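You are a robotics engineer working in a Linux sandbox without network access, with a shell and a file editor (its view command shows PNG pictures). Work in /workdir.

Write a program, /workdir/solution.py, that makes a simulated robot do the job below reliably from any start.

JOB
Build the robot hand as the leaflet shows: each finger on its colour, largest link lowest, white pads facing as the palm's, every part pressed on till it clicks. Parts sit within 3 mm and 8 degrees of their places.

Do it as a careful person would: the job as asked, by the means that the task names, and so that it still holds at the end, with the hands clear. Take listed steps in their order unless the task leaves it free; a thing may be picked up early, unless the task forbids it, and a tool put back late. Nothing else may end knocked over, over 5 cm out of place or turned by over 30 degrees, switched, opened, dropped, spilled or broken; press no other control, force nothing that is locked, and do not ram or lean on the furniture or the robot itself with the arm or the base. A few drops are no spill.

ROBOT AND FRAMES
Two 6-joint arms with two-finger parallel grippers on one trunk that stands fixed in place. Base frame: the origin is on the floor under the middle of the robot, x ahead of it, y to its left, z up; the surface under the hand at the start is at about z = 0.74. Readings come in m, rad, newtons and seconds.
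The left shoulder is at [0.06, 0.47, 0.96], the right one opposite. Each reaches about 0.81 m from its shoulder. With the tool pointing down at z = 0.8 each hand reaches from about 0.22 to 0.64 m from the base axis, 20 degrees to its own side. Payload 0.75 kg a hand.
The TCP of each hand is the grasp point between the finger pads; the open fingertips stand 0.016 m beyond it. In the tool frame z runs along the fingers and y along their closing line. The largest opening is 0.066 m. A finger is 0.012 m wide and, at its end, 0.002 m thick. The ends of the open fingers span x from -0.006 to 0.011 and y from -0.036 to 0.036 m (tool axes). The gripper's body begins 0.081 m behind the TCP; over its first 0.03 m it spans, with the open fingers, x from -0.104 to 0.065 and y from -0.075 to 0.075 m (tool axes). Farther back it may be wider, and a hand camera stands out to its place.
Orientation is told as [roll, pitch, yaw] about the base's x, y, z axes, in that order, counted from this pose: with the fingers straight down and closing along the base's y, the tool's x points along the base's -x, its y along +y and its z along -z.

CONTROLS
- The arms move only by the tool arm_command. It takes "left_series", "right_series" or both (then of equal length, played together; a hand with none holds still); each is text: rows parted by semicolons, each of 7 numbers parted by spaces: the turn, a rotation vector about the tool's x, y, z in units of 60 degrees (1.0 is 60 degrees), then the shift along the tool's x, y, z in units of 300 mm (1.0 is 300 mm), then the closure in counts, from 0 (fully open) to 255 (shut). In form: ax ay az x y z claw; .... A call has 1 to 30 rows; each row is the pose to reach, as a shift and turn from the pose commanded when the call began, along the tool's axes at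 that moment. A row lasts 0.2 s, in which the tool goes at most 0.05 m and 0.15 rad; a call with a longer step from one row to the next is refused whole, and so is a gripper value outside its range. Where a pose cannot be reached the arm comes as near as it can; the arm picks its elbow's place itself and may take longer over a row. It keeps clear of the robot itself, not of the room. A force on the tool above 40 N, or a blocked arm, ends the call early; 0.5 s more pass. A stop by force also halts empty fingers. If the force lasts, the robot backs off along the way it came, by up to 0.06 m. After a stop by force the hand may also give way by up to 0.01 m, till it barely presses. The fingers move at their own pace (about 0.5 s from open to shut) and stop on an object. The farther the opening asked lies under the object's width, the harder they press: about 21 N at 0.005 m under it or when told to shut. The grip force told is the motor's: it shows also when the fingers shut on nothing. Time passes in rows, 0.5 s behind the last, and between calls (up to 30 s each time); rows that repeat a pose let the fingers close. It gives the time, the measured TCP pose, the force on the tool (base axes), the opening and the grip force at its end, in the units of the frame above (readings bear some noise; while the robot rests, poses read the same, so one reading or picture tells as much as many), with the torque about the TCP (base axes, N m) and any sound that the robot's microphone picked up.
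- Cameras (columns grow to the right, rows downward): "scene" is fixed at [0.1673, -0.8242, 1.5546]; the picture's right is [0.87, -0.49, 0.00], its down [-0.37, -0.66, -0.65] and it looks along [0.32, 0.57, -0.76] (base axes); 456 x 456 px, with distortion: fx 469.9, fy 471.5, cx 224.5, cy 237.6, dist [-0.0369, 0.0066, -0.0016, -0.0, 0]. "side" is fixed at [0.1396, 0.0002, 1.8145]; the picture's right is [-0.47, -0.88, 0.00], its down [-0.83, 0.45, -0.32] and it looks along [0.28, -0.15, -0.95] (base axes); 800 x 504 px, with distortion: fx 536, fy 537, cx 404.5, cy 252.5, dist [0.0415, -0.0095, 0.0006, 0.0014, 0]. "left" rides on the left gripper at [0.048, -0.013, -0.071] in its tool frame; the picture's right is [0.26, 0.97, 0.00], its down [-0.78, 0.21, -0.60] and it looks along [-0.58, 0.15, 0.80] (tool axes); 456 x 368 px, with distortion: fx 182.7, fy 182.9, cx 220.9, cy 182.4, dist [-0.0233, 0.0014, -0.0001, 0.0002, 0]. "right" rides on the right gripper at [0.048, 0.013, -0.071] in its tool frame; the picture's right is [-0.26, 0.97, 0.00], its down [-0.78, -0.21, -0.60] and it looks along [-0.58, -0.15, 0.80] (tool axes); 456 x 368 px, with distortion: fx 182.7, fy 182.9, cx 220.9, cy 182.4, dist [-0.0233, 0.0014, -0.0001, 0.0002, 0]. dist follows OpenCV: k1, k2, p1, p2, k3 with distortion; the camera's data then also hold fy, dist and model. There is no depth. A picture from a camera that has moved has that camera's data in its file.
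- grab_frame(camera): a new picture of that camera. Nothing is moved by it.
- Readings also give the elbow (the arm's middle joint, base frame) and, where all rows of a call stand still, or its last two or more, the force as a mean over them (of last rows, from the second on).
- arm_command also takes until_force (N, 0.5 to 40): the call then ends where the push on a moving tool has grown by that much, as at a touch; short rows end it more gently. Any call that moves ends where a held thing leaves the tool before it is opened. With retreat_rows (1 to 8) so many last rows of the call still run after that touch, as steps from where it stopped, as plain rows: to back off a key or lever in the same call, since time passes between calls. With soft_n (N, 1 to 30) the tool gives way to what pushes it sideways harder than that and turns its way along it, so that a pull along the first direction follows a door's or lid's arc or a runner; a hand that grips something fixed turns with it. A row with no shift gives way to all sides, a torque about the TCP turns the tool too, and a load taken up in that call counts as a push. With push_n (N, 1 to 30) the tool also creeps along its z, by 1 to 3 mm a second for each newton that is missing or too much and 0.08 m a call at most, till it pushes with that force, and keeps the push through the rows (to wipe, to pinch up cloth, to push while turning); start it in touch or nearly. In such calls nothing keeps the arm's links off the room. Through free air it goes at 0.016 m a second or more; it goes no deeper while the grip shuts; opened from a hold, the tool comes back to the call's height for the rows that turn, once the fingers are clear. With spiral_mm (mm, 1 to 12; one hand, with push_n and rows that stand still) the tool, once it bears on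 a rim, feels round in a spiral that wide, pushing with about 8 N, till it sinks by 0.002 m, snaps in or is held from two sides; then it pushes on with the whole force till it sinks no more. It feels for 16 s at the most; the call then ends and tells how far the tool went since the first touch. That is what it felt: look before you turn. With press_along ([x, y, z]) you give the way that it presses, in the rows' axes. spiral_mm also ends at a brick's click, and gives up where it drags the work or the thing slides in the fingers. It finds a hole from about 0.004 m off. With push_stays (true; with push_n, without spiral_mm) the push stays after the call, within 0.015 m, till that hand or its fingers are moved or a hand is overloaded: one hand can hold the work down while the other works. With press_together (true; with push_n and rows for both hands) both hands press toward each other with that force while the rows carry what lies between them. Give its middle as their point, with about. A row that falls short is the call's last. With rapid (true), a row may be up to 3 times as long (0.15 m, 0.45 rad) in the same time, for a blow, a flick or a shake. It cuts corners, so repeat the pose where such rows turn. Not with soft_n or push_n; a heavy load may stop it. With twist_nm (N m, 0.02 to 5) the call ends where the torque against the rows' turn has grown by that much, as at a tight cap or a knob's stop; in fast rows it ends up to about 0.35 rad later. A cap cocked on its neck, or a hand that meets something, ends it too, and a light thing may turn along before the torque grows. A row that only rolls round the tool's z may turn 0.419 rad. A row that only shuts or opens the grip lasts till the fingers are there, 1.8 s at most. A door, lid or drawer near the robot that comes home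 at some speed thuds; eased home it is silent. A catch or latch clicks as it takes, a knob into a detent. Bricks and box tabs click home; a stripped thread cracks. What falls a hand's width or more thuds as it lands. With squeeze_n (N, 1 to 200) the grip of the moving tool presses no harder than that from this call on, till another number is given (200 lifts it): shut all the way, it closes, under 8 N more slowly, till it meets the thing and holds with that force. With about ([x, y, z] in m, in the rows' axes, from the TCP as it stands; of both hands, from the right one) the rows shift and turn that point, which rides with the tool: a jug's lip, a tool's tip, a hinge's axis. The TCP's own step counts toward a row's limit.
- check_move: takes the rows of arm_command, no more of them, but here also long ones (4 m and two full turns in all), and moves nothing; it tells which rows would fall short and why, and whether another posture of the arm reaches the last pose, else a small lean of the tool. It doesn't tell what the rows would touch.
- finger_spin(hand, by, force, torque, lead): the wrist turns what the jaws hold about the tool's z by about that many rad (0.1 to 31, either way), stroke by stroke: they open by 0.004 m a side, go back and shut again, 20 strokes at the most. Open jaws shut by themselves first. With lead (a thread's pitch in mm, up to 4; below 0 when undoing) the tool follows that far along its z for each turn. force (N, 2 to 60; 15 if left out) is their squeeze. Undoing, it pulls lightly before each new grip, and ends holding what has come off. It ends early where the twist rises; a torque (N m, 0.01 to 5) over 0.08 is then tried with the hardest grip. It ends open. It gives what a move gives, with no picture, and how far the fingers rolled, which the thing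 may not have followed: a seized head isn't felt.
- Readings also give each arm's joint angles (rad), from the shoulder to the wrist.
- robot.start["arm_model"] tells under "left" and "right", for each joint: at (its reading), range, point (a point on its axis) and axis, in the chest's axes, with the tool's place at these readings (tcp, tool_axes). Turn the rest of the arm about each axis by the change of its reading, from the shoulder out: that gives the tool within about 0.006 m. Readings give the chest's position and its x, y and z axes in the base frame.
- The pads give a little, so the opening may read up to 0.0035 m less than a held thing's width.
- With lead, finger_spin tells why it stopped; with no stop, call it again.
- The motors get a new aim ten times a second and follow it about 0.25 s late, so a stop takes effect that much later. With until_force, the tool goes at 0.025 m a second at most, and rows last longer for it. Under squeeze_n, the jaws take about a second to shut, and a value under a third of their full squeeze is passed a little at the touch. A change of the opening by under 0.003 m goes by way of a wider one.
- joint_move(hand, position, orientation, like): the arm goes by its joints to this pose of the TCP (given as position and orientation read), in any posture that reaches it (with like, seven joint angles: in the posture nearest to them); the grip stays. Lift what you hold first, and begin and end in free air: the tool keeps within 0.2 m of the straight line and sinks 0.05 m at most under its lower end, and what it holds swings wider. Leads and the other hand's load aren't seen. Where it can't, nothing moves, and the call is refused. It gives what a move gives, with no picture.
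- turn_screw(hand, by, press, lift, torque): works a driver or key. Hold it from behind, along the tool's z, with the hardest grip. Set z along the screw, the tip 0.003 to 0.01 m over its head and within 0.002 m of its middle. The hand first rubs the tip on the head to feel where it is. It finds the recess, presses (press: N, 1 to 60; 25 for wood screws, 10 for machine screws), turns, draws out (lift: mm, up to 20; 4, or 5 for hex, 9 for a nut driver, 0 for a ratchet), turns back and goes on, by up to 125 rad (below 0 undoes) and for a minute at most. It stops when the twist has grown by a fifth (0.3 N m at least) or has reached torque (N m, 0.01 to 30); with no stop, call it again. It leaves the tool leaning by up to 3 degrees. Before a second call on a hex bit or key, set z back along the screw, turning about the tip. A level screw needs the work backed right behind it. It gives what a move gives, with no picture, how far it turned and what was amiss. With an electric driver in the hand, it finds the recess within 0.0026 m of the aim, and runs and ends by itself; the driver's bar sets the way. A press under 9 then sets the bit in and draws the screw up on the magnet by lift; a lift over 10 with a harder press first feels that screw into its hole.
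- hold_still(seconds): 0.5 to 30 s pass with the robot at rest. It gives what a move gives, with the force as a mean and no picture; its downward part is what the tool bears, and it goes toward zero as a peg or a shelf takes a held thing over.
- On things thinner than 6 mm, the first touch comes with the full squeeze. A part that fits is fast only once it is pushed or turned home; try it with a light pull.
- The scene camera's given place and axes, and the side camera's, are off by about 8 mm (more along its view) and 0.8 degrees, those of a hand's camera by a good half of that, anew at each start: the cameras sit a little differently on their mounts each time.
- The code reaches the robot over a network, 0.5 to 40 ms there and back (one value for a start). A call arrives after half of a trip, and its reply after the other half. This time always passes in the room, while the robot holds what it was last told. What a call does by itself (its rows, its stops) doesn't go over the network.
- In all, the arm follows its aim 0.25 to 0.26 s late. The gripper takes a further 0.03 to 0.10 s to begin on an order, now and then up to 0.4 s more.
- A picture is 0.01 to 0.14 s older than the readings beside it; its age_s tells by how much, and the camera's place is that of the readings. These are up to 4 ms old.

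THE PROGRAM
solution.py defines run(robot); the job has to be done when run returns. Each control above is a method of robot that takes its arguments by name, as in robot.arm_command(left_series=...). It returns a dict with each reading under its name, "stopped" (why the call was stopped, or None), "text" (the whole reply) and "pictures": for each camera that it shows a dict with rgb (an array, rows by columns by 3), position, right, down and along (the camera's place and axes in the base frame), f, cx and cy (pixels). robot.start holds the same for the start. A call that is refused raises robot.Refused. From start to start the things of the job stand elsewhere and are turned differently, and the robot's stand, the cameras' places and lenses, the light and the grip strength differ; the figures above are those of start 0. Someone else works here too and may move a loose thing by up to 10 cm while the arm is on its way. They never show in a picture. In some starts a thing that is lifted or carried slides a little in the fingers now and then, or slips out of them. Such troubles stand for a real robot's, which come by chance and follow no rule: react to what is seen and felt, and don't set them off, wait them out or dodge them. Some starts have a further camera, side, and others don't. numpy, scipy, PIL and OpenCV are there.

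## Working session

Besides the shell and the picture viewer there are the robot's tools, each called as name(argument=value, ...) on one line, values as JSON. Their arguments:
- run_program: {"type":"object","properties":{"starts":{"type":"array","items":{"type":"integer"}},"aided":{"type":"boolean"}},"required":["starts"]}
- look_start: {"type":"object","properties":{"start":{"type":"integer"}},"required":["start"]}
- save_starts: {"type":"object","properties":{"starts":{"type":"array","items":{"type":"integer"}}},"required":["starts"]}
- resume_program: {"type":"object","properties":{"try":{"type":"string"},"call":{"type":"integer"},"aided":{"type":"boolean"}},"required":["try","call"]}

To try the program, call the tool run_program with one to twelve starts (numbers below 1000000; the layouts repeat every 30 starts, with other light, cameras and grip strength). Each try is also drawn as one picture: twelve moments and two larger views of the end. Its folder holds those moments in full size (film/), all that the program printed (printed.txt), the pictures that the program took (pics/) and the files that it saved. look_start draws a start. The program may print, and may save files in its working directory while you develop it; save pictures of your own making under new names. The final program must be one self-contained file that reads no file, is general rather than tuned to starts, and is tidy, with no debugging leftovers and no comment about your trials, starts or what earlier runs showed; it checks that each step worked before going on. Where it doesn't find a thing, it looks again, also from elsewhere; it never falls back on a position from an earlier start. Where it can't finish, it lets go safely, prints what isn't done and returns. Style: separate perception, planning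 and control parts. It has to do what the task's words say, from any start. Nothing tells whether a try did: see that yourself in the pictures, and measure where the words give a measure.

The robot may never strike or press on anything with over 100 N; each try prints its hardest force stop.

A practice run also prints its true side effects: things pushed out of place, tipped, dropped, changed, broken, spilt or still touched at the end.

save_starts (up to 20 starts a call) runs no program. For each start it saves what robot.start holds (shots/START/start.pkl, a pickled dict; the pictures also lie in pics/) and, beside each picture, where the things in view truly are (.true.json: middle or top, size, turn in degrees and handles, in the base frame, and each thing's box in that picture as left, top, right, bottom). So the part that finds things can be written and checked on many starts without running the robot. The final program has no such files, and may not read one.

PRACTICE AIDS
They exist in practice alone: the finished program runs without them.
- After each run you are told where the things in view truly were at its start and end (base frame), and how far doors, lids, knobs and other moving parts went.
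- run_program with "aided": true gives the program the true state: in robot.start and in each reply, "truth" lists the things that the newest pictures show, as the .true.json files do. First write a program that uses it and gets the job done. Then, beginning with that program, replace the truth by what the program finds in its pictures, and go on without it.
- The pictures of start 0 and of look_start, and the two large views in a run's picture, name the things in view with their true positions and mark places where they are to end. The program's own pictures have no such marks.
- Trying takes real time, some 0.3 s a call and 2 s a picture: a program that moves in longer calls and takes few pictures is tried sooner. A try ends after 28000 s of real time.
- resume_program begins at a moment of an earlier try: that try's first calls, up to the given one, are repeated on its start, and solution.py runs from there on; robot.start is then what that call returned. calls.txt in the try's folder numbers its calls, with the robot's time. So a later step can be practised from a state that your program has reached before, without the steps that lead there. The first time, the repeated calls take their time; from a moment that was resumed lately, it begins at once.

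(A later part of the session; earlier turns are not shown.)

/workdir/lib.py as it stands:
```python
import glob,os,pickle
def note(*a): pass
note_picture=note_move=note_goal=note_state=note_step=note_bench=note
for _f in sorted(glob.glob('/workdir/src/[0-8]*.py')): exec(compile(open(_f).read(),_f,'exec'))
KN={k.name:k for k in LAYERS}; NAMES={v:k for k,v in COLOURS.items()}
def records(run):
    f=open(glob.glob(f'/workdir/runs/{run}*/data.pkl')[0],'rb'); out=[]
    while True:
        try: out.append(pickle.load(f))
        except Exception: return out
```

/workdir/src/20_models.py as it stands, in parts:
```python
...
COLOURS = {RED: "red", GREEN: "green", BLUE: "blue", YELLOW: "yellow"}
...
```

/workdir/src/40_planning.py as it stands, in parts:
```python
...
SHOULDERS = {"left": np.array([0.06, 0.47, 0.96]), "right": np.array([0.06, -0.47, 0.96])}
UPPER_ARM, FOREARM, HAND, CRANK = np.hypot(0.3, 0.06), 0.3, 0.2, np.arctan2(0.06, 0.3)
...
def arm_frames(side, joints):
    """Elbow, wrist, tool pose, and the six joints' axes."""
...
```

run_program(starts=[0], aided=true)

```text
start 0: the program ran to its end; ended at 801 s after 495 calls; force stops 0; side effects: none; picture: runs/011_start0/film.png
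truly, at the start (base frame, m): red knuckle middle [0.316, -0.108, 0.768], turned 91.0 degrees; red long link middle [0.409, -0.369, 0.763], turned -165.0 degrees; red short link middle [0.322, -0.478, 0.758], turned -147.0 degrees; fingertip middle [0.375, 0.035, 0.755], turned -175.0 degrees; green knuckle middle [0.507, 0.212, 0.768], turned 69.0 degrees; green long link middle [0.268, -0.248, 0.763], turned -65.0 degrees; green short link middle [0.555, 0.082, 0.758], turned -100.0 degrees; fingertip middle [0.336, -0.565, 0.755], turned -128.0 degrees; blue knuckle middle [0.492, -0.323, 0.768], turned 162.0 degrees; blue long link middle [0.573, -0.105, 0.763], turned -73.0 degrees; blue short link middle [0.365, 0.08, 0.758], turned -134.0 degrees; fingertip middle [0.25, -0.129, 0.755], turned 157.0 degrees; yellow knuckle middle [0.452, 0.055, 0.768], turned -32.0 degrees; yellow long link middle [0.502, -0.517, 0.763], turned 13.0 degrees; yellow short link middle [0.26, -0.078, 0.758], turned 88.0 degrees; fingertip middle [0.546, -0.014, 0.755], turned -15.0 degrees
truly, at the end (base frame, m): red knuckle middle [0.427, -0.108, 0.864], turned -91.0 degrees; red long link middle [0.427, -0.109, 0.905], turned -90.0 degrees; red short link middle [0.424, -0.109, 0.935], turned -91.0 degrees; fingertip middle [0.375, 0.035, 0.755], turned -175.0 degrees; green knuckle middle [0.427, -0.16, 0.864], turned -91.0 degrees; green long link middle [0.427, -0.16, 0.905], turned -90.0 degrees; green short link middle [0.311, -0.036, 0.758], turned -150.0 degrees; fingertip middle [0.336, -0.565, 0.755], turned -128.0 degrees; blue knuckle middle [0.427, -0.212, 0.864], turned -90.0 degrees; blue long link middle [0.427, -0.212, 0.905], turned -90.0 degrees;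 blue short link middle [0.423, -0.212, 0.935], turned -91.0 degrees; fingertip middle [0.25, -0.129, 0.755], turned 157.0 degrees; yellow knuckle middle [0.426, -0.268, 0.822], turned -90.0 degrees; yellow long link middle [0.423, -0.269, 0.863], turned -91.0 degrees; yellow short link middle [0.418, -0.269, 0.893], turned -91.0 degrees; fingertip middle [0.546, -0.014, 0.755], turned -15.0 degrees
Not done: no short link that is still needed can be found and reached.
```

```bash
cd /workdir; cut -c1-190 runs/011_start0/log.txt | head -120
```

```text
  96  84.7 c35 p15 calibrated 14 [-1.4  0.4 -0.7  3.6  0.9  2.5] [ 0.1 -0.  -0.3 -1.1  2.2  1.4] [ 421.4 -161.9  740.6]
 158 136.7 c48 p21 BENCH survey leaflet (array([ 646.4, -352.4]), 3) yellow knuckle [449.  54.] w15; blue long link [ 568. -105.] w13; blue short link [363.  80.] w12; green short link [551.
 166 144.0 c50 p22 examine yellow knuckle [   0.  -443.2 -187.7 -374.8] [   0.  -152.2  -58.2 -150.3] [np.float64(0.88), np.float64(0.2), np.float64(0.68), np.float64(0.28)]
 166 144.0 c50 p22 STEP yellow knuckle right final cost 2.2 face 90 tilt -30 h 35 [450.7  55.6 765.9] upright [   0.  -463.2 -207.7 -394.8]
 176 154.5 c57 p23 examine yellow knuckle [   0.  -463.2 -207.7 -394.8] [  0. -inf -inf -inf] [np.float64(0.84)]
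 176 154.5 c57 p23 in hand [-0.4 -0.9 -0.6] [ 1.1 -0.3  0.2]
 176 154.5 c57 p23 assembly 0.81 [0.  0.6 1.1] [-0.3  0.6  0.4]
 180 158.8 c61 p23    above [ 0.2 -0.3 14.7] [-0.   0.1  0. ] F [ 0.   0.5 -3.1]
 181 160.4 c62 p23    on peg [3.3 1.8 8.4] [ 0.5 -0.5 -0.1] F [-0.5  0.7  1.7]
 185 162.6 c65 p24 examine yellow knuckle [   0.  -463.2 -207.7 -394.8] [  0. -inf -inf -inf] [np.float64(0.87)]
 185 162.6 c65 p24 in hand [ 0.6  0.2 -0.7] [-0.1  1.  -0.1]
 185 162.6 c65 p24 assembly 0.83 [-0.   0.5  1. ] [-0.3  0.1 -0.1]
 189 166.4 c68 p24    above [-0.5 -0.5 14.1] [-0.4 -0.1 -0.1] F [ 2.4  1.1 -2.5]
 191 167.7 c69 p24    on peg [ 1.6 -0.5  5.9] [ 0.2 -0.4 -0.2] F [-1.1  0.   3.8]
 192 169.1 c70 p24    press 8 False [ 1.4 -0.5  1.9] [ 0.7 -0.5 -0.2] F [3.5 1.4 8.8]
 193 170.2 c71 p24    press 16 False [-0.9 -0.9 -1.1] [ 1.  -0.1 -0.2] F [ 9.1  3.8 13. ]
 194 171.3 c72 p24    press 24 False [-1.3 -0.6 -1.6] [ 1.2  0.1 -0.1] F [ 9.7  6.1 20.8]
 196 172.5 c73 p24   reply ['heard: snap']
 196 172.5 c73 p24    press 32 True [-2.  0. -3.] [ 1.8  0.2 -0. ] F [12.7  7.5 24.3]
 210 180.0 c78 p25 gone blue knuckle [ 0.5 -0.3  0.8] 2.04
 220 188.1 c80 p26 gone blue knuckle [ 0.5 -0.4  0.8] 7.05
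 225 193.4 c82 p27 examine blue knuckle [   0.  -261.5  -92.3 -255.7] [   0.  -183.5  -28.5 -161.3] [np.float64(0.98), np.float64(0.41), np.float64(0.86), np.float64(0.56)]
 226 193.4 c82 p27 STEP blue knuckle right final cost -0.6 face -180 tilt -0 h 27 [ 500.  -408.3  766.6] upright [   0.  -281.5 -112.3 -275.7]
 239 204.9 c89 p28 examine blue knuckle [   0.  -281.5 -112.3 -275.7] [  0. -inf -inf -inf] [np.float64(0.88)]
 239 204.9 c89 p28 in hand [-0.3  0.1 -0.4] [-0.3 -0.1 -0.4]
 240 204.9 c89 p28 assembly 0.80 [-3.6  0.2 -0.2] [-0.2 -0.2  0.2]
 241 206.4 c90 p28    above [-0.6  0.1 14.9] [0.1 0.1 0.3] F [0.6 0.3 1.4]
 243 207.5 c91 p28    on peg [0.9 1.4 8.8] [ 0.2 -0.3 -0.5] F [-0.8 -0.9  9.8]
 247 209.8 c94 p29 examine blue knuckle [   0.  -281.5 -112.3 -275.7] [  0. -inf -inf -inf] [np.float64(0.85)]
 247 209.8 c94 p29 in hand [ 0.1 -0.   0. ] [-0.   0.1 -0.1]
 247 209.8 c94 p29 assembly 0.83 [-2.7  0.3  0.2] [-0.3 -0.2 -0.5]
 251 213.2 c97 p29    above [-0.3  0.2 13.8] [0.1 0.1 0.2] F [-2.2 -1.5 -0.3]
 252 214.3 c98 p29    on peg [ 0.  -0.1  8.4] [ 0.1 -0.   0.1] F [-4.1 -3.3 10.8]
 256 216.6 c101 p30 examine blue knuckle [   0.  -281.5 -112.3 -275.7] [  0. -inf -inf -inf] [np.float64(0.84)]
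 256 216.6 c101 p30 in hand [-0. -0. -0.] [ 0.1 -0.   0.2]
 257 216.6 c101 p30 assembly 0.81 [-3.1  0.5  0.3] [-0.1 -0.4 -0. ]
 259 219.1 c103 p30    above [ 0.6  0.3 14.3] [-0.4 -0.2  0. ] F [-0.3 -0.9 -0.1]
 260 220.2 c104 p30    on peg [-0.3  1.2  8.3] [ 0.3  0.1 -0. ] F [-2.  -1.5 13.2]
 264 222.5 c107 p31 examine blue knuckle [   0.  -281.5 -112.3 -275.7] [  0. -inf -inf -inf] [np.float64(0.83)]
 264 222.5 c107 p31 in hand [ 0.  0. -0.] [-0.1  0.   0. ]
 265 222.5 c107 p31 assembly 0.83 [-3.6  0.   0.1] [-0.2 -0.3  0.2]
 268 225.1 c109 p31    above [-0.3 -0.4 15.3] [ 0.   0.1 -0.1] F [0.6 0.3 0.7]
 269 226.2 c110 p31    on peg [2.9 1.2 6. ] [ 0.3 -0.4 -0.1] F [1.6 1.  3.4]
 270 227.6 c111 p31   reply ['heard: snap']
 270 227.6 c111 p31    press 8 True [ 3.   1.2 -1.3] [ 0.2 -0.3 -0.1] F [2.8 1.7 8.9]
 281 237.8 c117 p32 examine green knuckle [   0.   -94.7  -12.4 -113.4] [   0.  -110.4   -6.5 -118.7] [np.float64(0.96), np.float64(0.48), np.float64(0.85), np.float64(0.23)]
 282 237.8 c117 p32 STEP green knuckle left relay cost 2.5 face 0 tilt -0 h 27 [507.8 212.4 766.5] upright [   0.  -114.7  -18.9 -133.4]
 294 250.3 c124 p33 examine green knuckle [   0.  -114.7  -18.9 -133.4] [  0. -inf -inf -inf] [np.float64(0.88)]
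 294 250.3 c124 p33 in hand [-0.2 -0.  -0.4] [ 0.6 -0.5  0.2]
 312 265.2 c132 p34 examine green knuckle [   0.  -199.   -65.5 -196.4] [   0.  -118.9  -46.5  -88.8] [np.float64(0.93), np.float64(0.46), np.float64(0.81), np.float64(0.54)]
 312 265.2 c132 p34 STEP green knuckle right final cost -0.6 face -180 tilt -0 h 27 [269.8   0.4 765. ] upright [   0.  -219.   -85.5 -216.4]
 325 278.2 c140 p35 examine green knuckle [   0.  -219.   -85.5 -216.4] [  0. -inf -inf -inf] [np.float64(0.82)]
 325 278.2 c140 p35 in hand [0.2 0.  0. ] [-0.2  0.7 -0.3]
 325 278.2 c140 p35 assembly 1.00 [-0.6  1.1 -0.5] [-0.1 -0.7 -0.3]
 332 283.8 c145 p35    above [-0.6  0.5 14.8] [-0.  -0.1 -0. ] F [-0.8 -1.1 -0.4]
 333 285.2 c146 p35    on peg [0.8 1.4 8.5] [ 0.4 -0.2  0.1] F [-0.9 -0.2  4.8]
 337 287.4 c149 p36 examine green knuckle [   0.  -219.   -85.5 -216.4] [  0. -inf -inf -inf] [np.float64(0.84)]
 337 287.4 c149 p36 in hand [-0.2 -0.3  0.2] [ 0.2 -0.3 -0.3]
 337 287.4 c149 p36 assembly 0.94 [-1.2  1.1 -0.3] [-0.1 -0.  -0. ]
 343 292.7 c154 p36    above [ 1.   0.6 15.2] [ 0.1 -0.4 -0.3] F [ 3.3  2.8 -1.1]
 345 294.2 c155 p36    on peg [0.2 0.6 6.5] [ 0.1 -0.1  0.1] F [-0.3  0.3  1.8]
 347 295.5 c156 p36    press 8 False [0.1 0.7 1.6] [ 0.2 -0.1  0. ] F [ 3.3  3.  12.5]
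 348 296.7 c157 p36   reply ['heard: snap']
 348 296.7 c157 p36    press 16 True [ 0.   0.7 -2.7] [0.2 0.  0. ] F [ 5.   4.2 12.4]
 357 303.3 c162 p37 examine red knuckle [   0.  -179.2  -11.8 -233.4] [   0.   -89.5  -12.2 -104.3] [np.float64(0.97), np.float64(0.31), np.float64(0.85), np.float64(0.31)]
 357 303.3 c162 p37 STEP red knuckle right final cost -0.4 face 0 tilt -0 h 27 [ 312.8 -108.4  766.5] upright [   0.  -199.2  -23.9 -253.4]
 371 316.2 c168 p38 examine red knuckle [   0.  -199.2  -23.9 -253.4] [  0. -inf -inf -inf] [np.float64(0.81)]
 371 316.2 c168 p38 in hand [-0.6 -0.4  0.9] [0.3 0.5 0.5]
 371 316.2 c168 p38 assembly 0.92 [-1.7  0.6 -0.4] [-0.1 -0.1 -0.2]
 377 321.5 c173 p38    above [ 0.7  1.4 15.2] [ 0.2 -0.3 -0. ] F [ 2.8  3.9 -0.7]
 378 323.2 c174 p38    on peg [-0.2  1.8  8.2] [ 0.6 -0.1  0.2] F [-0.6  0.6 12.5]
 382 325.6 c177 p39 examine red knuckle [   0.  -199.2  -23.9 -253.4] [  0. -inf -inf -inf] [np.float64(0.8)]
 382 325.6 c177 p39 in hand [-0.   0.  -0.2] [-0.1 -0.  -0. ]
 383 325.6 c177 p39 assembly 0.92 [-1.7  0.4 -0.4] [-0.1 -0.  -0.3]
 388 330.9 c182 p39    above [-1.7  0.1 14.7] [0.  0.3 0.3] F [ 2.9  2.5 -0.9]
 390 332.4 c183 p39    on peg [1.3 0.7 8.3] [ 0.4 -0.1 -0.2] F [0.5 0.6 7.3]
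 394 334.7 c186 p40 examine red knuckle [   0.  -199.2  -23.9 -253.4] [  0. -inf -inf -inf] [np.float64(0.8)]
 394 334.7 c186 p40 in hand [-0.  -0.1  0.1] [ 0.1 -0.   0.1]
 394 334.7 c186 p40 assembly 0.92 [-1.6  0.5 -0.5] [-0.1 -0.  -0.3]
 401 340.1 c191 p40    above [-0.2 -1.  13.4] [-0.3 -0.1 -0.1] F [ 2.2  3.4 -1.7]
 402 341.6 c192 p40    on peg [1.7 1.1 8.5] [ 0.2 -0.3 -0.1] F [ 0.9  0.2 10.4]
 406 343.9 c195 p41 examine red knuckle [   0.  -199.2  -23.9 -253.4] [  0. -inf -inf -inf] [np.float64(0.8)]
 406 343.9 c195 p41 in hand [-0.   0.1 -0. ] [-0.  -0.1  0. ]
 407 343.9 c195 p41 assembly 0.91 [-1.3  0.5 -0. ] [-0.1 -0.2 -0.3]
 409 346.6 c197 p41    above [ 0.5 -0.3 14.2] [-0.   0.1 -0.1] F [ 0.6 -0.2  0.4]
 411 347.7 c198 p41    on peg [-0.4 -0.   7.6] [-0.1  0.1  0.1] F [ 1.  -1.   3.7]
 412 349.0 c199 p41 MISHAP the part does not click on
 422 357.6 c203 p42 examine red knuckle [   0.  -199.2  -23.9 -253.4] [  0. -inf -inf -inf] [np.float64(0.89)]
 422 357.6 c203 p42 in hand [-0.3 -0.3  0.1] [ 0.5 -0.7  0.3]
 433 370.7 c210 p43 examine red knuckle [   0.  -275.2  -26.4 -319.3] [   0.  -130.4   -8.  -104.7] [np.float64(0.98), np.float64(0.37), np.float64(0.7), np.float64(0.41)]
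 433 370.7 c210 p43 STEP red knuckle right final cost -0.4 face -180 tilt -0 h 27 [ 312.4 -109.2  766.6] upright [   0.  -295.2  -34.4 -339.3]
 449 385.6 c217 p44 examine red knuckle [   0.  -295.2  -34.4 -339.3] [  0. -inf -inf -inf] [np.float64(0.87)]
 449 385.6 c217 p44 in hand [-1.7  0.4  1. ] [-0.6 -0.2 -0.1]
 449 385.6 c217 p44 assembly 0.97 [-0.6  1.2 -2.1] [-0.2 -0.3 -0.4]
 454 390.7 c222 p44    above [ 1.6 -1.2 15.9] [-0.3 -0.4  0.1] F [-0.1 -0.9  0. ]
 455 392.1 c223 p44    on peg [-0.4  0.6  7.7] [ 0.1  0.  -0.2] F [-1.  -1.1  2.9]
 459 394.3 c226 p45 examine red knuckle [   0.  -295.2  -34.4 -339.3] [  0. -inf -inf -inf] [np.float64(0.85)]
 459 394.3 c226 p45 in hand [0.2 0.1 0.1] [-0.1  0.4 -0.1]
 459 394.3 c226 p45 assembly 0.98 [-0.8  1.3 -1.6] [-0.2 -0.2 -0.4]
 465 399.5 c231 p45    above [ 0.3  0.1 14.6] [ 0.1 -0.1 -0. ] F [ 0.8  0.9 -3.4]
 466 401.2 c232 p45    on peg [ 3.   1.5 10.1] [ 0.8 -0.7  0.1] F [0.  1.  4.3]
 470 403.5 c235 p46 examine red knuckle [   0.  -295.2  -34.4 -339.3] [  0. -inf -inf -inf] [np.float64(0.86)]
 470 403.5 c235 p46 in hand [ 0.2  0.  -0. ] [-0.   0.3 -0.1]
 470 403.5 c235 p46 assembly 0.98 [-0.8  1.2 -1.7] [-0.2 -0.2 -0.4]
 475 408.8 c240 p46    above [ 1.1  1.  15. ] [ 0.2 -0.3 -0. ] F [ 4.2  3.5 -0.4]
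 477 410.5 c241 p46    on peg [ 2.1  1.2 10. ] [ 0.3 -0.4 -0.2] F [-0.7 -0.7 13.3]
 481 412.8 c244 p47 examine red knuckle [   0.  -295.2  -34.4 -339.3] [  0. -inf -inf -inf] [np.float64(0.84)]
 481 412.8 c244 p47 in hand [ 0.1  0.  -0. ] [-0.1  0.2  0. ]
 481 412.8 c244 p47 assembly 0.97 [-0.6  1.5 -1.7] [-0.1 -0.2 -0.4]
 483 415.2 c246 p47    above [-0.2  0.3 14.5] [ 0.1 -0.2 -0.1] F [0.5 0.5 0.4]
 485 416.3 c247 p47    on peg [-0.6 -0.1  6. ] [-0.1 -0.1 -0. ] F [-1.3 -0.6  5.2]
 486 417.6 c248 p47   reply ['heard: snap']
 486 417.6 c248 p47    press 8 True [-0.8 -0.2 -1. ] [-0.1  0.1 -0. ] F [0.9 1.4 9.1]
 490 421.6 c251 p47 BENCH knuckle leaflet (array([ 646.4, -352.4]), 3) blue long link [ 568. -105.] w13; blue short link [365.  78.] w14; green short link [552.  80.] w16; fingertip [373.  3
 497 426.9 c253 p48 examine yellow long link [   0.  -146.   -91.7 -119.3] [  0.  -61.8 -16.1 -68.4] [np.float64(0.95), np.float64(0.38), np.float64(0.88), np.float64(0.34)]
 497 426.9 c253 p48 STEP yellow long link right final cost -0.5 face 0 tilt -0 h 21 [ 496.9 -519.7  761.8] upright [   0.  -166.  -107.9 -139.3]
 509 438.1 c260 p49 examine yellow long link [   0.  -166.  -107.9 -139.3] [  0. -inf -inf -inf] [np.float64(0.71)]
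 509 438.1 c260 p49 in hand [-1.2 -0.5  1.2] [ 0.4 -0.4  0.3]
 510 438.1 c260 p49 assembly 0.76 [-1.  -0.6 -0.1] [ 0.  -0.6  0.1]
 516 443.4 c265 p49    above [ 1.4 -0.7 15.2] [-0.2 -0.4 -0.3] F [-3.1 -1.2 -1.1]
```

View /workdir/runs/011_start0/film.png

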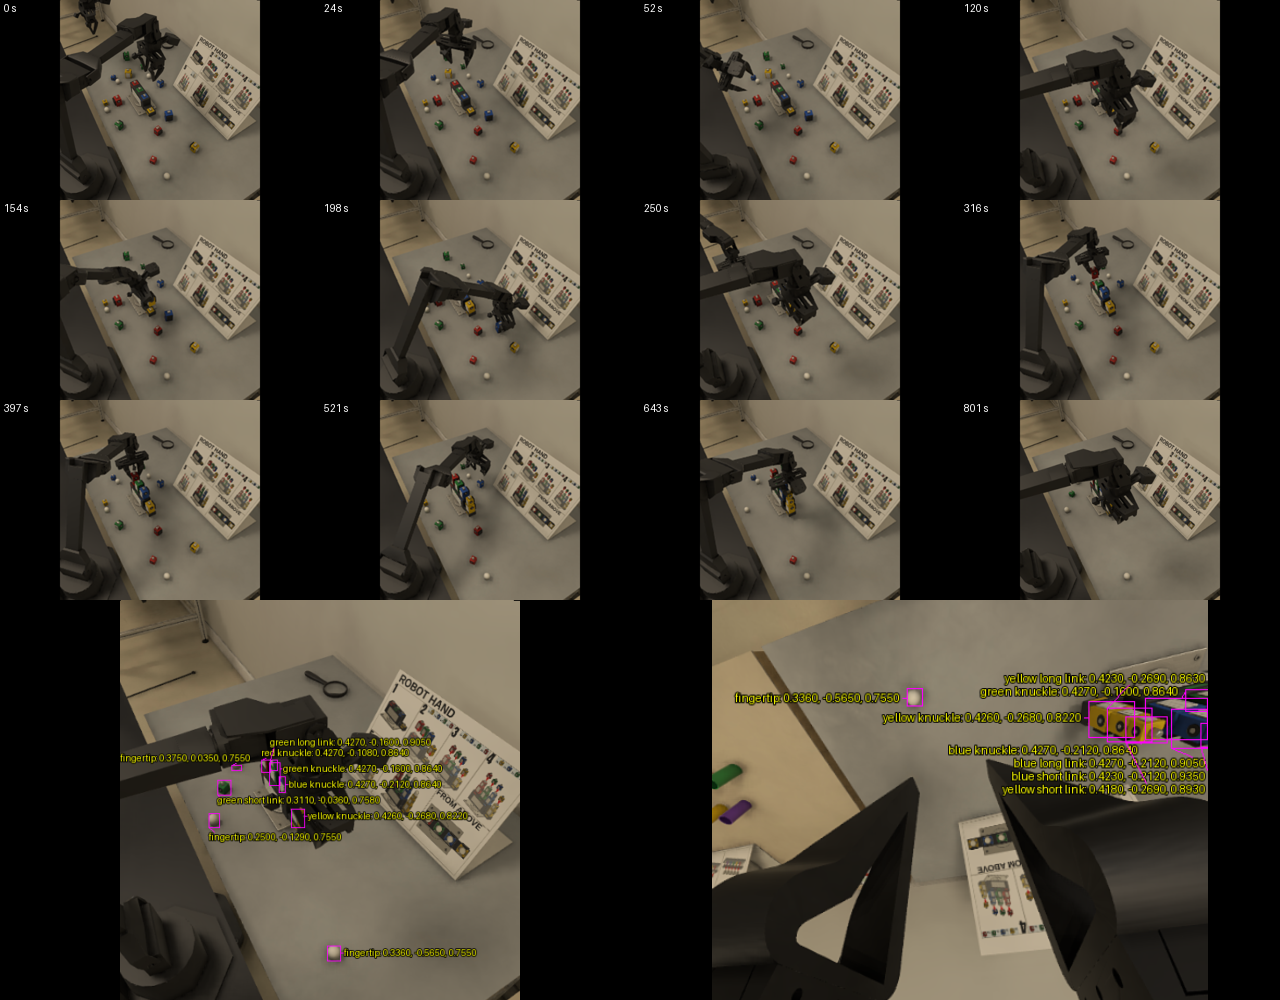

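```bash
cd /workdir; grep -E "STEP|press|on peg|MISHAP|assembly|gone" runs/011_start0/log.txt | awk 'NR>57' | cut -c12-150 | head -90; cat > t30.py <<'E'
from lib import *
import sys
R=records(sys.argv[1]); last={}
for r in R:
    if r[0]=='pic' and r[-1]:
        for t in r[-1]:
            if t['centre'][2]>.8 and not (r[8] and r[8][0] in t['name'] and COLOURS.get(r[8][1],'fi') in t['name']):
                v=(tuple(t['centre']),t['yaw'],t['tilt'],tuple(t['foot_top_z']))
                if last.get(t['name'])!=v: print(r[1],t['name'],v)
                last[t['name']]=v
E
python t30.py 011
```

```text
c292 p52    on peg [3.6 1.1 8.7] [ 0.4 -1.  -0. ] F [ 0.3 -0.5  4.1]
c293 p52 MISHAP the part does not click on
c304 p54 STEP yellow long link right final cost -0.3 face -180 tilt -0 h 21 [ 494.9 -519.8  762.9] upright [   0.  -236.3 -128.8 -181.7]
c312 p55 assembly 0.81 [-1.5  0.4 -0.1] [-0.4  0.4 -0.4]
c314 p55    on peg [0.3 0.3 6.2] [-0.  -0.3 -0.1] F [0.5 1.1 4.7]
c315 p55    press 8 False [-0.2  0.7  1.4] [ 0.1 -0.5 -0.1] F [ 2.6  1.4 11.5]
c316 p55    press 16 True [ 0.   0.8 -2.4] [ 0.4 -0.7 -0. ] F [ 6.   3.3 16.5]
c321 p56 STEP blue long link right final cost 0.1 face 90 tilt -15 h 21 [ 570.3 -107.1  761.7] upright [   0.  -330.7 -191.1 -329. ]
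c327 p57 assembly 0.71 [-0.1  0.2 -0.5] [-0.1  0.3 -0.2]
c333 p57    on peg [2.8 1.7 7.6] [ 0.1 -0.4  0.1] F [ 0.6 -0.9  3.4]
c336 p58 assembly 0.73 [-0.1  0.8 -0.4] [-0.5  0.4 -0.4]
c342 p58    on peg [1.1 0.5 7.9] [ 0.6 -0.4 -0. ] F [-0.3  0.8  2.8]
c345 p59 assembly 0.72 [-0.3  0.1 -0.5] [ 0.   0.2 -0.2]
c348 p59    on peg [0.4 0.5 6.1] [-0.2 -0.   0.1] F [ 0.1 -0.3  3.7]
c349 p59    press 8 True [ 0.9 -0.1 -1.1] [-0.3  0.1  0.3] F [3.5 1.  9.4]
c354 p60 STEP green long link right final cost -0.4 face -180 tilt -0 h 21 [ 264.1 -248.   762.1] upright [   0.  -206.6 -148.7 -197.2]
c360 p61 assembly 0.63 [-2.9  1.9 -0.5] [-0.1 -0.4 -0.1]
c364 p61    on peg [ 1.5 -0.5  6.8] [ 0.1 -0.6  0. ] F [-0.2 -0.7  3.5]
c365 p61    press 8 False [ 1.6 -0.6  0.1] [ 0.3 -0.9  0. ] F [3.4 2.6 9.1]
c366 p61    press 16 True [ 1.3 -0.3 -1.9] [ 0.4 -0.9  0.1] F [ 5.7  5.9 18. ]
c371 p62 STEP red long link right final cost -0.3 face 90 tilt -0 h 21 [ 403.8 -370.9  762.2] upright [   0.  -225.6 -119.9 -283.7]
c377 p63 assembly 0.83 [-1.5  0.1 -0.8] [ 0.2 -0.8 -0.3]
c382 p63    on peg [ 1.4 -0.2  6.3] [ 0.3 -0.3 -0.1] F [0.1 1.2 2.3]
c383 p63    press 8 True [ 1.5 -0.2 -2. ] [ 0.5 -0.6 -0.1] F [ 4.7  5.  10.6]
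c388 p64 STEP yellow short link right final cost -0.5 face 0 tilt -0 h 14 [256.9 -78.9 756.7] upright [  0.  -38.8 -21.7 -71. ]
c396 p65 assembly 0.82 [-1.5  0.   1.5] [ 0.2 -0.8  0.2]
c399 p65    on peg [-0.8  0.8  5.6] [ 0.1 -0.3  0.2] F [ 0.6 -0.2  3.3]
c400 p65    press 8 False [0.2 0.1 4.7] [ 0.4 -0.8  0.1] F [ 2.4  1.2 16.2]
c401 p65    press 16 False [-0.1  0.7  3.5] [ 0.8 -1.2  0.2] F [ 2.6  2.3 20.8]
c402 p65    press 24 False [-1.   0.9  1. ] [ 0.9 -1.3  0.1] F [ 5.8  3.4 24.5]
c403 p65    press 32 True [-5.9 -2.9 -9.4] [ 0.4 -0.5 -0.2] F [ 8.9  4.2 21.9]
c408 p66 STEP blue short link right final cost 0.4 face -180 tilt -15 h 14 [363.   79.6 756.5] upright [  0.  -76.  -18.5 -39.2]
c415 p67 assembly 0.60 [-2.2  2.4 -0.4] [-0.7 -0.7 -0.3]
c420 p67    on peg [ 2.7  1.8 10.2] [ 0.5 -0.6  0. ] F [0.4 0.5 3.6]
c423 p68 assembly 0.62 [-2.4  2.5 -0.2] [-0.8 -0.8 -0. ]
c429 p68    on peg [3.  1.9 9.8] [ 0.4 -0.8 -0.1] F [2.5 0.2 6.5]
c432 p69 assembly 0.59 [-1.7  2.7 -0.4] [-0.8 -0.7 -0.1]
c437 p69    on peg [ 2.9  1.8 10.1] [ 0.7 -0.7 -0.2] F [0.6 1.  8.4]
c440 p70 assembly 0.67 [-1.5  2.2 -0.6] [-0.7 -0.9  0.1]
c444 p70    on peg [0.2 1.1 7.1] [ 0.3 -0.1  0. ] F [ 1.  -0.2  3.9]
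c445 p70    press 8 False [0.5 1.  1.1] [ 0.3 -0.1 -0.1] F [ 3.2  1.8 10.5]
c446 p70    press 16 True [ 0.3  0.4 -1.7] [ 0.2  0.2 -0.1] F [ 3.3  3.  19. ]
c452 p71 STEP green short link left relay cost 3.4 face 90 tilt -15 h 14 [555.6  80.7 756.1] upright [  0.  -85.5 -68.5 -71.2]
c470 p74 STEP red short link right final cost -0.3 face -180 tilt -0 h 14 [ 317.4 -479.7  757.2] upright [  0.  -41.4 -11.2 -41.9]
c476 p75 assembly 0.81 [-2.   0.9 -1. ] [-0.2 -0.4 -0.3]
c482 p75    on peg [3.4 1.2 7.7] [ 0.3 -0.8  0. ] F [1.7 2.1 9.8]
c485 p76 assembly 0.85 [-1.7  1.  -1. ] [-0.1 -0.4 -0.7]
c489 p76    on peg [-0.9  2.4  6.4] [ 0.2 -0.3  0.2] F [1.  0.  2.3]
c490 p76    press 8 False [0.5 1.8 0.9] [ 0.1 -0.6  0. ] F [ 2.3  1.  11.6]
c491 p76    press 16 True [-0.   1.  -3.8] [-0.2 -0.3  0. ] F [ 4.   3.2 16.5]
25 yellow knuckle ((0.425, -0.269, 0.822), -90.0, 5, (0.792, 0.852))
32 blue knuckle ((0.427, -0.212, 0.865), -90.0, 1, (0.836, 0.894))
37 green knuckle ((0.427, -0.16, 0.864), -91.0, 0, (0.835, 0.892))
48 red knuckle ((0.427, -0.108, 0.864), -91.0, 0, (0.835, 0.892))
50 yellow knuckle ((0.426, -0.269, 0.822), -90.0, 4, (0.792, 0.852))
52 yellow knuckle ((0.426, -0.269, 0.822), -90.0, 3, (0.792, 0.852))
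56 yellow knuckle ((0.427, -0.268, 0.821), -90.0, 1, (0.792, 0.85))
56 yellow long link ((0.426, -0.268, 0.862), -91.0, 1, (0.838, 0.886))
58 blue knuckle ((0.427, -0.212, 0.864), -90.0, 1, (0.836, 0.893))
59 blue knuckle ((0.427, -0.212, 0.864), -90.0, 2, (0.835, 0.894))
60 blue knuckle ((0.427, -0.212, 0.864), -90.0, 1, (0.835, 0.893))
60 blue long link ((0.426, -0.212, 0.905), -90.0, 2, (0.881, 0.93))
62 green knuckle ((0.427, -0.16, 0.864), -91.0, 1, (0.835, 0.893))
62 green long link ((0.427, -0.16, 0.905), -90.0, 1, (0.881, 0.929))
64 red long link ((0.427, -0.109, 0.905), -90.0, 2, (0.881, 0.929))
66 yellow knuckle ((0.426, -0.268, 0.822), -90.0, 4, (0.792, 0.851))
66 yellow long link ((0.423, -0.269, 0.863), -91.0, 4, (0.838, 0.887))
66 yellow short link ((0.418, -0.269, 0.893), -91.0, 4, (0.874, 0.912))
69 blue long link ((0.426, -0.211, 0.905), -90.0, 2, (0.881, 0.93))
70 blue knuckle ((0.427, -0.212, 0.864), -90.0, 0, (0.835, 0.892))
70 blue long link ((0.427, -0.212, 0.905), -90.0, 2, (0.881, 0.929))
71 blue knuckle ((0.427, -0.212, 0.864), -90.0, 1, (0.835, 0.892))
71 blue long link ((0.427, -0.212, 0.905), -90.0, 1, (0.881, 0.928))
71 blue short link ((0.423, -0.212, 0.935), -91.0, 1, (0.917, 0.953))
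76 red long link ((0.427, -0.108, 0.905), -90.0, 1, (0.881, 0.928))
```

```bash
cd /workdir; cat > t31.py <<'E'
from lib import *
import sys
np.set_printoptions(linewidth=200,suppress=True,precision=2)
R=records(sys.argv[1]); M=[r for r in R if r[0]=='move']; free={r[1]:r for r in R if r[0]=='goal'}
def jac(side,q):
    e,w,T,ax=arm_frames(side,q); lev=T[:3,3]-np.array([SHOULDERS[side]]*2+[e]+[w]*3); return np.hstack([np.cross(ax,lev),ax])
rows=[]; prev={}
for _,n,side,cmd,q,trend,sag,F,Tq,gap,nrows,extra in M:
    tau=jac(side,q)@np.r_[F,Tq]
    if side in prev: rows.append(dict(n=n,side=side,b=cmd-q,tau=tau,q=q,dq=q-prev[side][0],dc=cmd-prev[side][1],trend=trend,free=n in free and free[n][5],last=n in free,rows=nrows,gap=gap,sag=sag))
    prev[side]=(q,cmd)
b=np.array([r['b'] for r in rows]); tau=np.array([r['tau'] for r in rows]); q=np.array([r['q'] for r in rows]); ok=np.array([r['last'] or r['rows']<25 for r in rows])
for j in range(6):
    A=np.c_[b[ok,j],np.ones(ok.sum()),np.sin(q[ok,1]+CRANK),np.sin(q[ok,1]+q[ok,2])]; x=np.linalg.lstsq(A,-tau[ok,j],rcond=None)[0]; print(j,x,np.std(A@x+tau[ok,j]),np.std(tau[ok,j]))
W,H=600,330; img=np.full((2*H*2,3*W,3),255,np.uint8)
for j in range(6):
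    ox,oy=(j%3)*W,(j//3)*2*H
    for k,(xs,sx) in enumerate((([np.sign(r['dq'][j])*np.log1p(abs(r['dq'][j])*1000) for r in rows],40),([UPPER_ARM*np.sin(r['q'][1]+CRANK)+FOREARM*np.sin(r['q'][1]+r['q'][2])-.35 for r in rows],1000))):
        for v in range(-25,26,5): cv2.line(img,(ox+10,oy+k*H+H//2-v*6),(ox+W-10,oy+k*H+H//2-v*6),(0,0,0) if v==0 else (220,220,220))
        cv2.putText(img,'joint %d %s'%(j,('log move','reach')[k]),(ox+15,oy+k*H+14),0,.5,(0,0,0))
        for r,x in zip(rows,xs):
            if r['free']: cv2.circle(img,(int(ox+W/2+x*sx),int(oy+k*H+H/2-r['b'][j]*6000)),2 if r['side']=='right' else 4,(0,0,255) if r['trend'][j]>0 else (255,0,0),-1 if r['rows']<6 else 1)
cv2.imwrite('v/a.png',img)
E
python t31.py 011
```

```text
0 [ 8.73  0.01  0.   -0.02] 0.2593542665943168 0.2607935586780236
1 [95.48  0.43  0.53  1.27] 1.4741486695343344 2.002845188747767
2 [132.29   0.85  -0.61   0.81] 1.1776177017944556 1.747573662937904
3 [13.13  0.11  0.06 -0.16] 0.14864804993280187 0.1611091200611316
4 [21.51  0.07 -0.37  0.31] 0.5477392683656809 0.5676050576068817
5 [ 0.42  0.02 -0.   -0.02] 0.024591287836944614 0.024772427151328602
```

View /workdir/v/a.png

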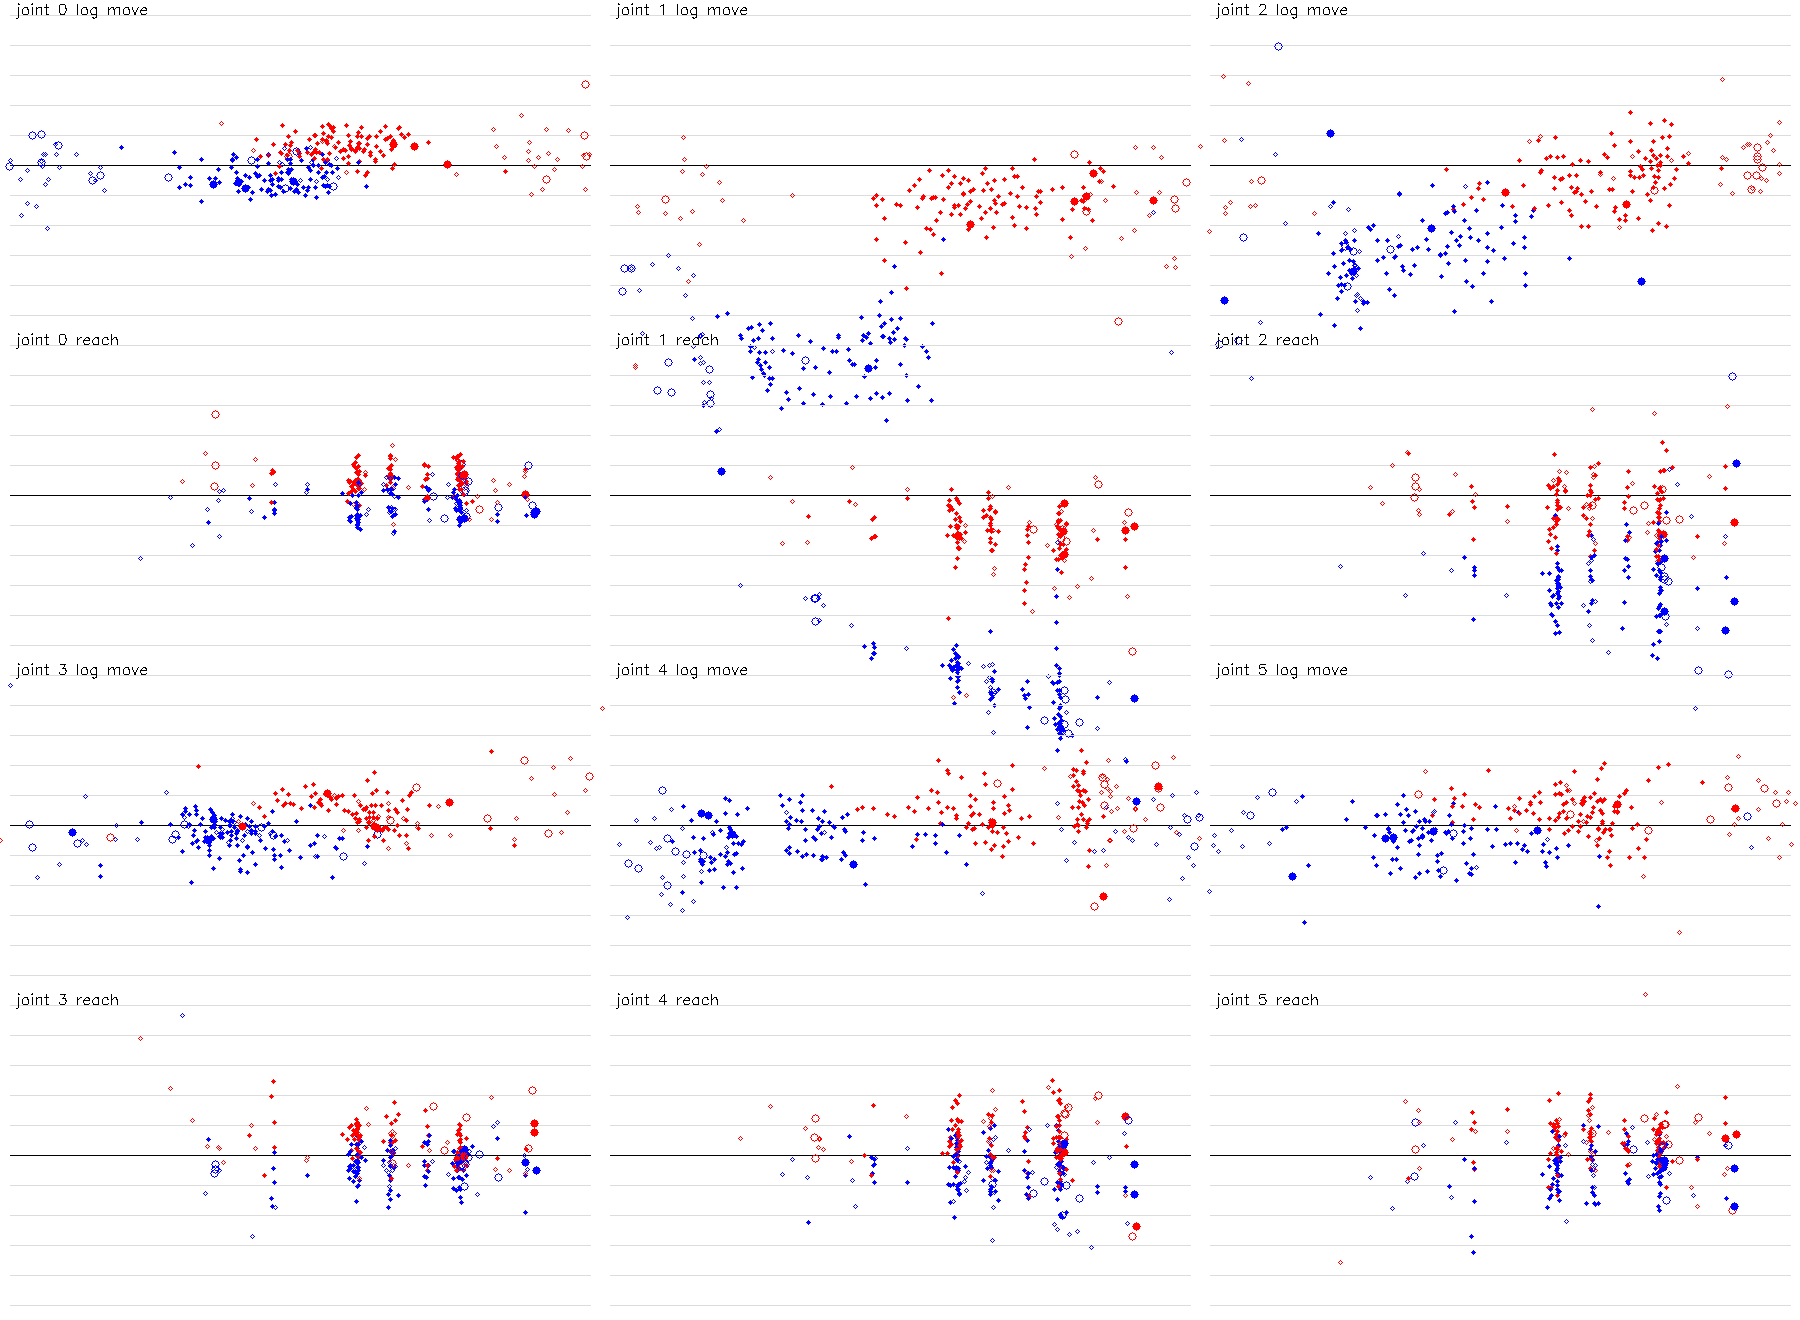

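```bash
cd /workdir; cat > t32.py <<'E'
exec(open('t31.py').read().split("b=np.array")[0])
S=[r for r in rows if r['side']=='right' and r['free'] and r['rows']<8]
b=np.array([r['b'] for r in S]); q=np.array([r['q'] for r in S]); c=b+q; tr=np.array([r['trend'] for r in S]); dq=np.array([r['dq'] for r in S]); dc=np.array([r['dc'] for r in S])
reach=UPPER_ARM*np.sin(q[:,1]+CRANK)+FOREARM*np.sin(q[:,1]+q[:,2]); res=np.zeros_like(b)
for j in range(6):
    m=dq[:,j]*tr[:,j]>.002
    A=np.c_[np.ones(len(b)),tr[:,j],reach-.5,tr[:,j]*(reach-.5)]; x=np.linalg.lstsq(A[m],b[m,j],rcond=None)[0]; res[:,j]=b[:,j]-A@x
    f=np.arange(40,1500,.1); P=np.abs(np.exp(2j*np.pi*f[:,None]*c[m,j])@res[m,j])/np.abs(res[m,j]).sum(); P2=np.abs(np.exp(2j*np.pi*f[:,None]*(q[m,j]+(A@x)[m])).mean(1))
    print(j,m.sum(),1000*x,'sd %.1f'%(1000*res[m,j].std()),'period',1000/f[P.argmax()],P.max().round(2),'q period',1000/f[P2.argmax()],P2.max().round(2),'lag1',np.corrcoef(res[1:,j],res[:-1,j])[0,1].round(2))
print(np.corrcoef(res.T))
Z0=[r for r in rows if np.abs(r['dc']).max()<1e-9]; print('same command',len(Z0)); print(1000*np.array([r['dq'] for r in Z0[:12]]))
for r in rows:
    if 168<r['n']<184: print(r['n'],r['rows'],'dc',(1000*r['dc']).round(1),'dq',(1000*r['dq']).round(1),'b',(1000*r['b']).round(1))
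E
python t32.py 011
```

```text
0 86 [ 0.58  2.22  1.47 -3.98] sd 2.2 period 0.9192021325489349 0.37 q period 9.442870632672248 0.28 lag1 0.48
1 146 [-21.26  14.64 -44.68  25.55] sd 2.7 period 1.7749378771742754 0.25 q period 1.2523481527864577 0.25 lag1 0.54
2 175 [-8.6   6.43  0.98 -7.67] sd 5.0 period 1.7809439002671181 0.25 q period 1.4566642388929156 0.23 lag1 0.29
3 154 [-0.42  1.16 -7.58 -9.32] sd 2.8 period 4.892367906066481 0.28 q period 0.8380824673147722 0.22 lag1 0.12
4 190 [-0.26  2.52 -5.63 -1.16] sd 4.0 period 7.535795026375207 0.24 q period 2.5087807325639417 0.23 lag1 0.12
5 156 [ 0.73  1.71 11.85 -5.38] sd 3.8 period 1.6986580601324728 0.32 q period 1.0168802115110702 0.23 lag1 0.06
[[ 1.    0.17 -0.06 -0.26  0.11  0.39]
 [ 0.17  1.   -0.52 -0.06  0.32 -0.02]
 [-0.06 -0.52  1.   -0.04 -0.75  0.15]
 [-0.26 -0.06 -0.04  1.   -0.01 -0.68]
 [ 0.11  0.32 -0.75 -0.01  1.   -0.13]
 [ 0.39 -0.02  0.15 -0.68 -0.13  1.  ]]
same command 30
[[-1.55 -0.38  2.31  5.38 -3.49 -8.51]
 [ 0.    0.    0.    0.    0.    0.  ]
 [ 1.07  0.55  0.29 -3.62 -3.1  -0.55]
 [ 0.    0.    0.    0.    0.    0.  ]
 [-0.87  1.98 -0.07 -0.55  0.27  4.5 ]
 [-0.02  0.56 -0.67 -1.22 -2.7   0.7 ]
 [-0.73  0.84  0.26  3.36  0.33 -7.5 ]
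 [ 0.16  0.07 -0.48 -0.01  0.41  0.17]
 [-1.96  0.67 -1.24  7.74  1.03 -0.23]
 [ 0.11 -0.69  1.36  0.02 -0.67  0.08]
 [-0.24  0.38  1.5   0.16 -1.83 -2.39]
 [-0.    0.04  0.03 -0.   -2.9   0.06]]
169 3 dc [ 10.9  31.6  28.9 -14.4 -49.3  13.3] dq [  4.7  31.   26.5 -11.7 -48.7  18. ] b [ 4.7 -4.4 -4.5 -3.8 -2.7  2.1]
170 2 dc [ 2.2  0.5  2.3 -2.7 -0.5 -8.7] dq [ 3.3  0.3  8.1 -2.7 -5.5 -6. ] b [  3.5  -4.2 -10.2  -3.8   2.3  -0.7]
171 2 dc [ -5.2   0.3 -12.8   0.    9.    5.2] dq [-0.4  1.5 -0.2 -2.4  2.3  3.3] b [ -1.3  -5.4 -22.7  -1.5   9.    1.3]
172 2 dc [ -0.8 -25.6  -5.5   6.4   2.7  -6. ] dq [  0.3  -1.1 -15.6   0.7  13.2   2.2] b [ -2.4 -29.8 -12.6   4.2  -1.5  -6.9]
173 2 dc [ -1.1  -0.1  17.1   1.7 -14.5  -4.2] dq [  0.2   0.1   8.9   0.9 -15.4  -1.9] b [ -3.7 -30.   -4.5   5.1  -0.5  -9.2]
174 6 dc [ -1.3  35.9  18.6   0.7 -24.2  -1.8] dq [ -1.3   4.2  16.9   7.  -23.2  -6.6] b [-3.8  1.7 -2.8 -1.3 -1.6 -4.5]
175 4 dc [  0.  -55.6 -62.5  -3.6  90.7   2.6] dq [ -1.9 -16.1 -48.9  -4.8  86.2  -2.3] b [ -1.9 -37.8 -16.4  -0.1   3.    0.4]
176 2 dc [ -2.8  -4.7 -12.    6.    3.9  -8.1] dq [ -2.6  -2.8 -13.    6.9   6.8  -6. ] b [ -2.1 -39.7 -15.3  -0.9   0.   -1.7]
178 3 dc [  7.1  40.1  51.3  -9.8 -66.3  15.6] dq [  0.9   4.9  41.9  -9.6 -70.4  14.6] b [ 4.  -4.5 -5.9 -1.1  4.1 -0.7]
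179 2 dc [ 2.2 10.8  2.4  7.9 12.1 -7. ] dq [ 3.9 16.4 -2.8  1.9 18.3 -1.3] b [  2.3 -10.1  -0.7   4.9  -2.1  -6.4]
180 2 dc [ -5.7 -30.    5.2   1.9 -14.2  -1.7] dq [ -1.7  -1.1   3.2   4.7 -11.9  -6. ] b [ -1.7 -38.9   1.3   2.1  -4.4  -2.1]
181 2 dc [-0.  -4.5  2.  -6.8  5.7  8.3] dq [-0.3 -4.7  2.2 -4.7 -0.4  8.1] b [ -1.4 -38.6   1.1  -0.    1.8  -1.9]
182 2 dc [ 0.3  0.3 -0.2  5.9  2.1 -7.8] dq [  0.9  -0.3   1.8   6.2   4.3 -10. ] b [ -1.9 -38.1  -0.9  -0.3  -0.4   0.3]
183 5 dc [ -0.5  36.7  15.4  -8.4 -35.3  10.6] dq [ -3.1   6.5  10.7  -0.8 -27.8   6.1] b [ 0.6 -7.8  3.8 -7.9 -7.9  4.9]
```

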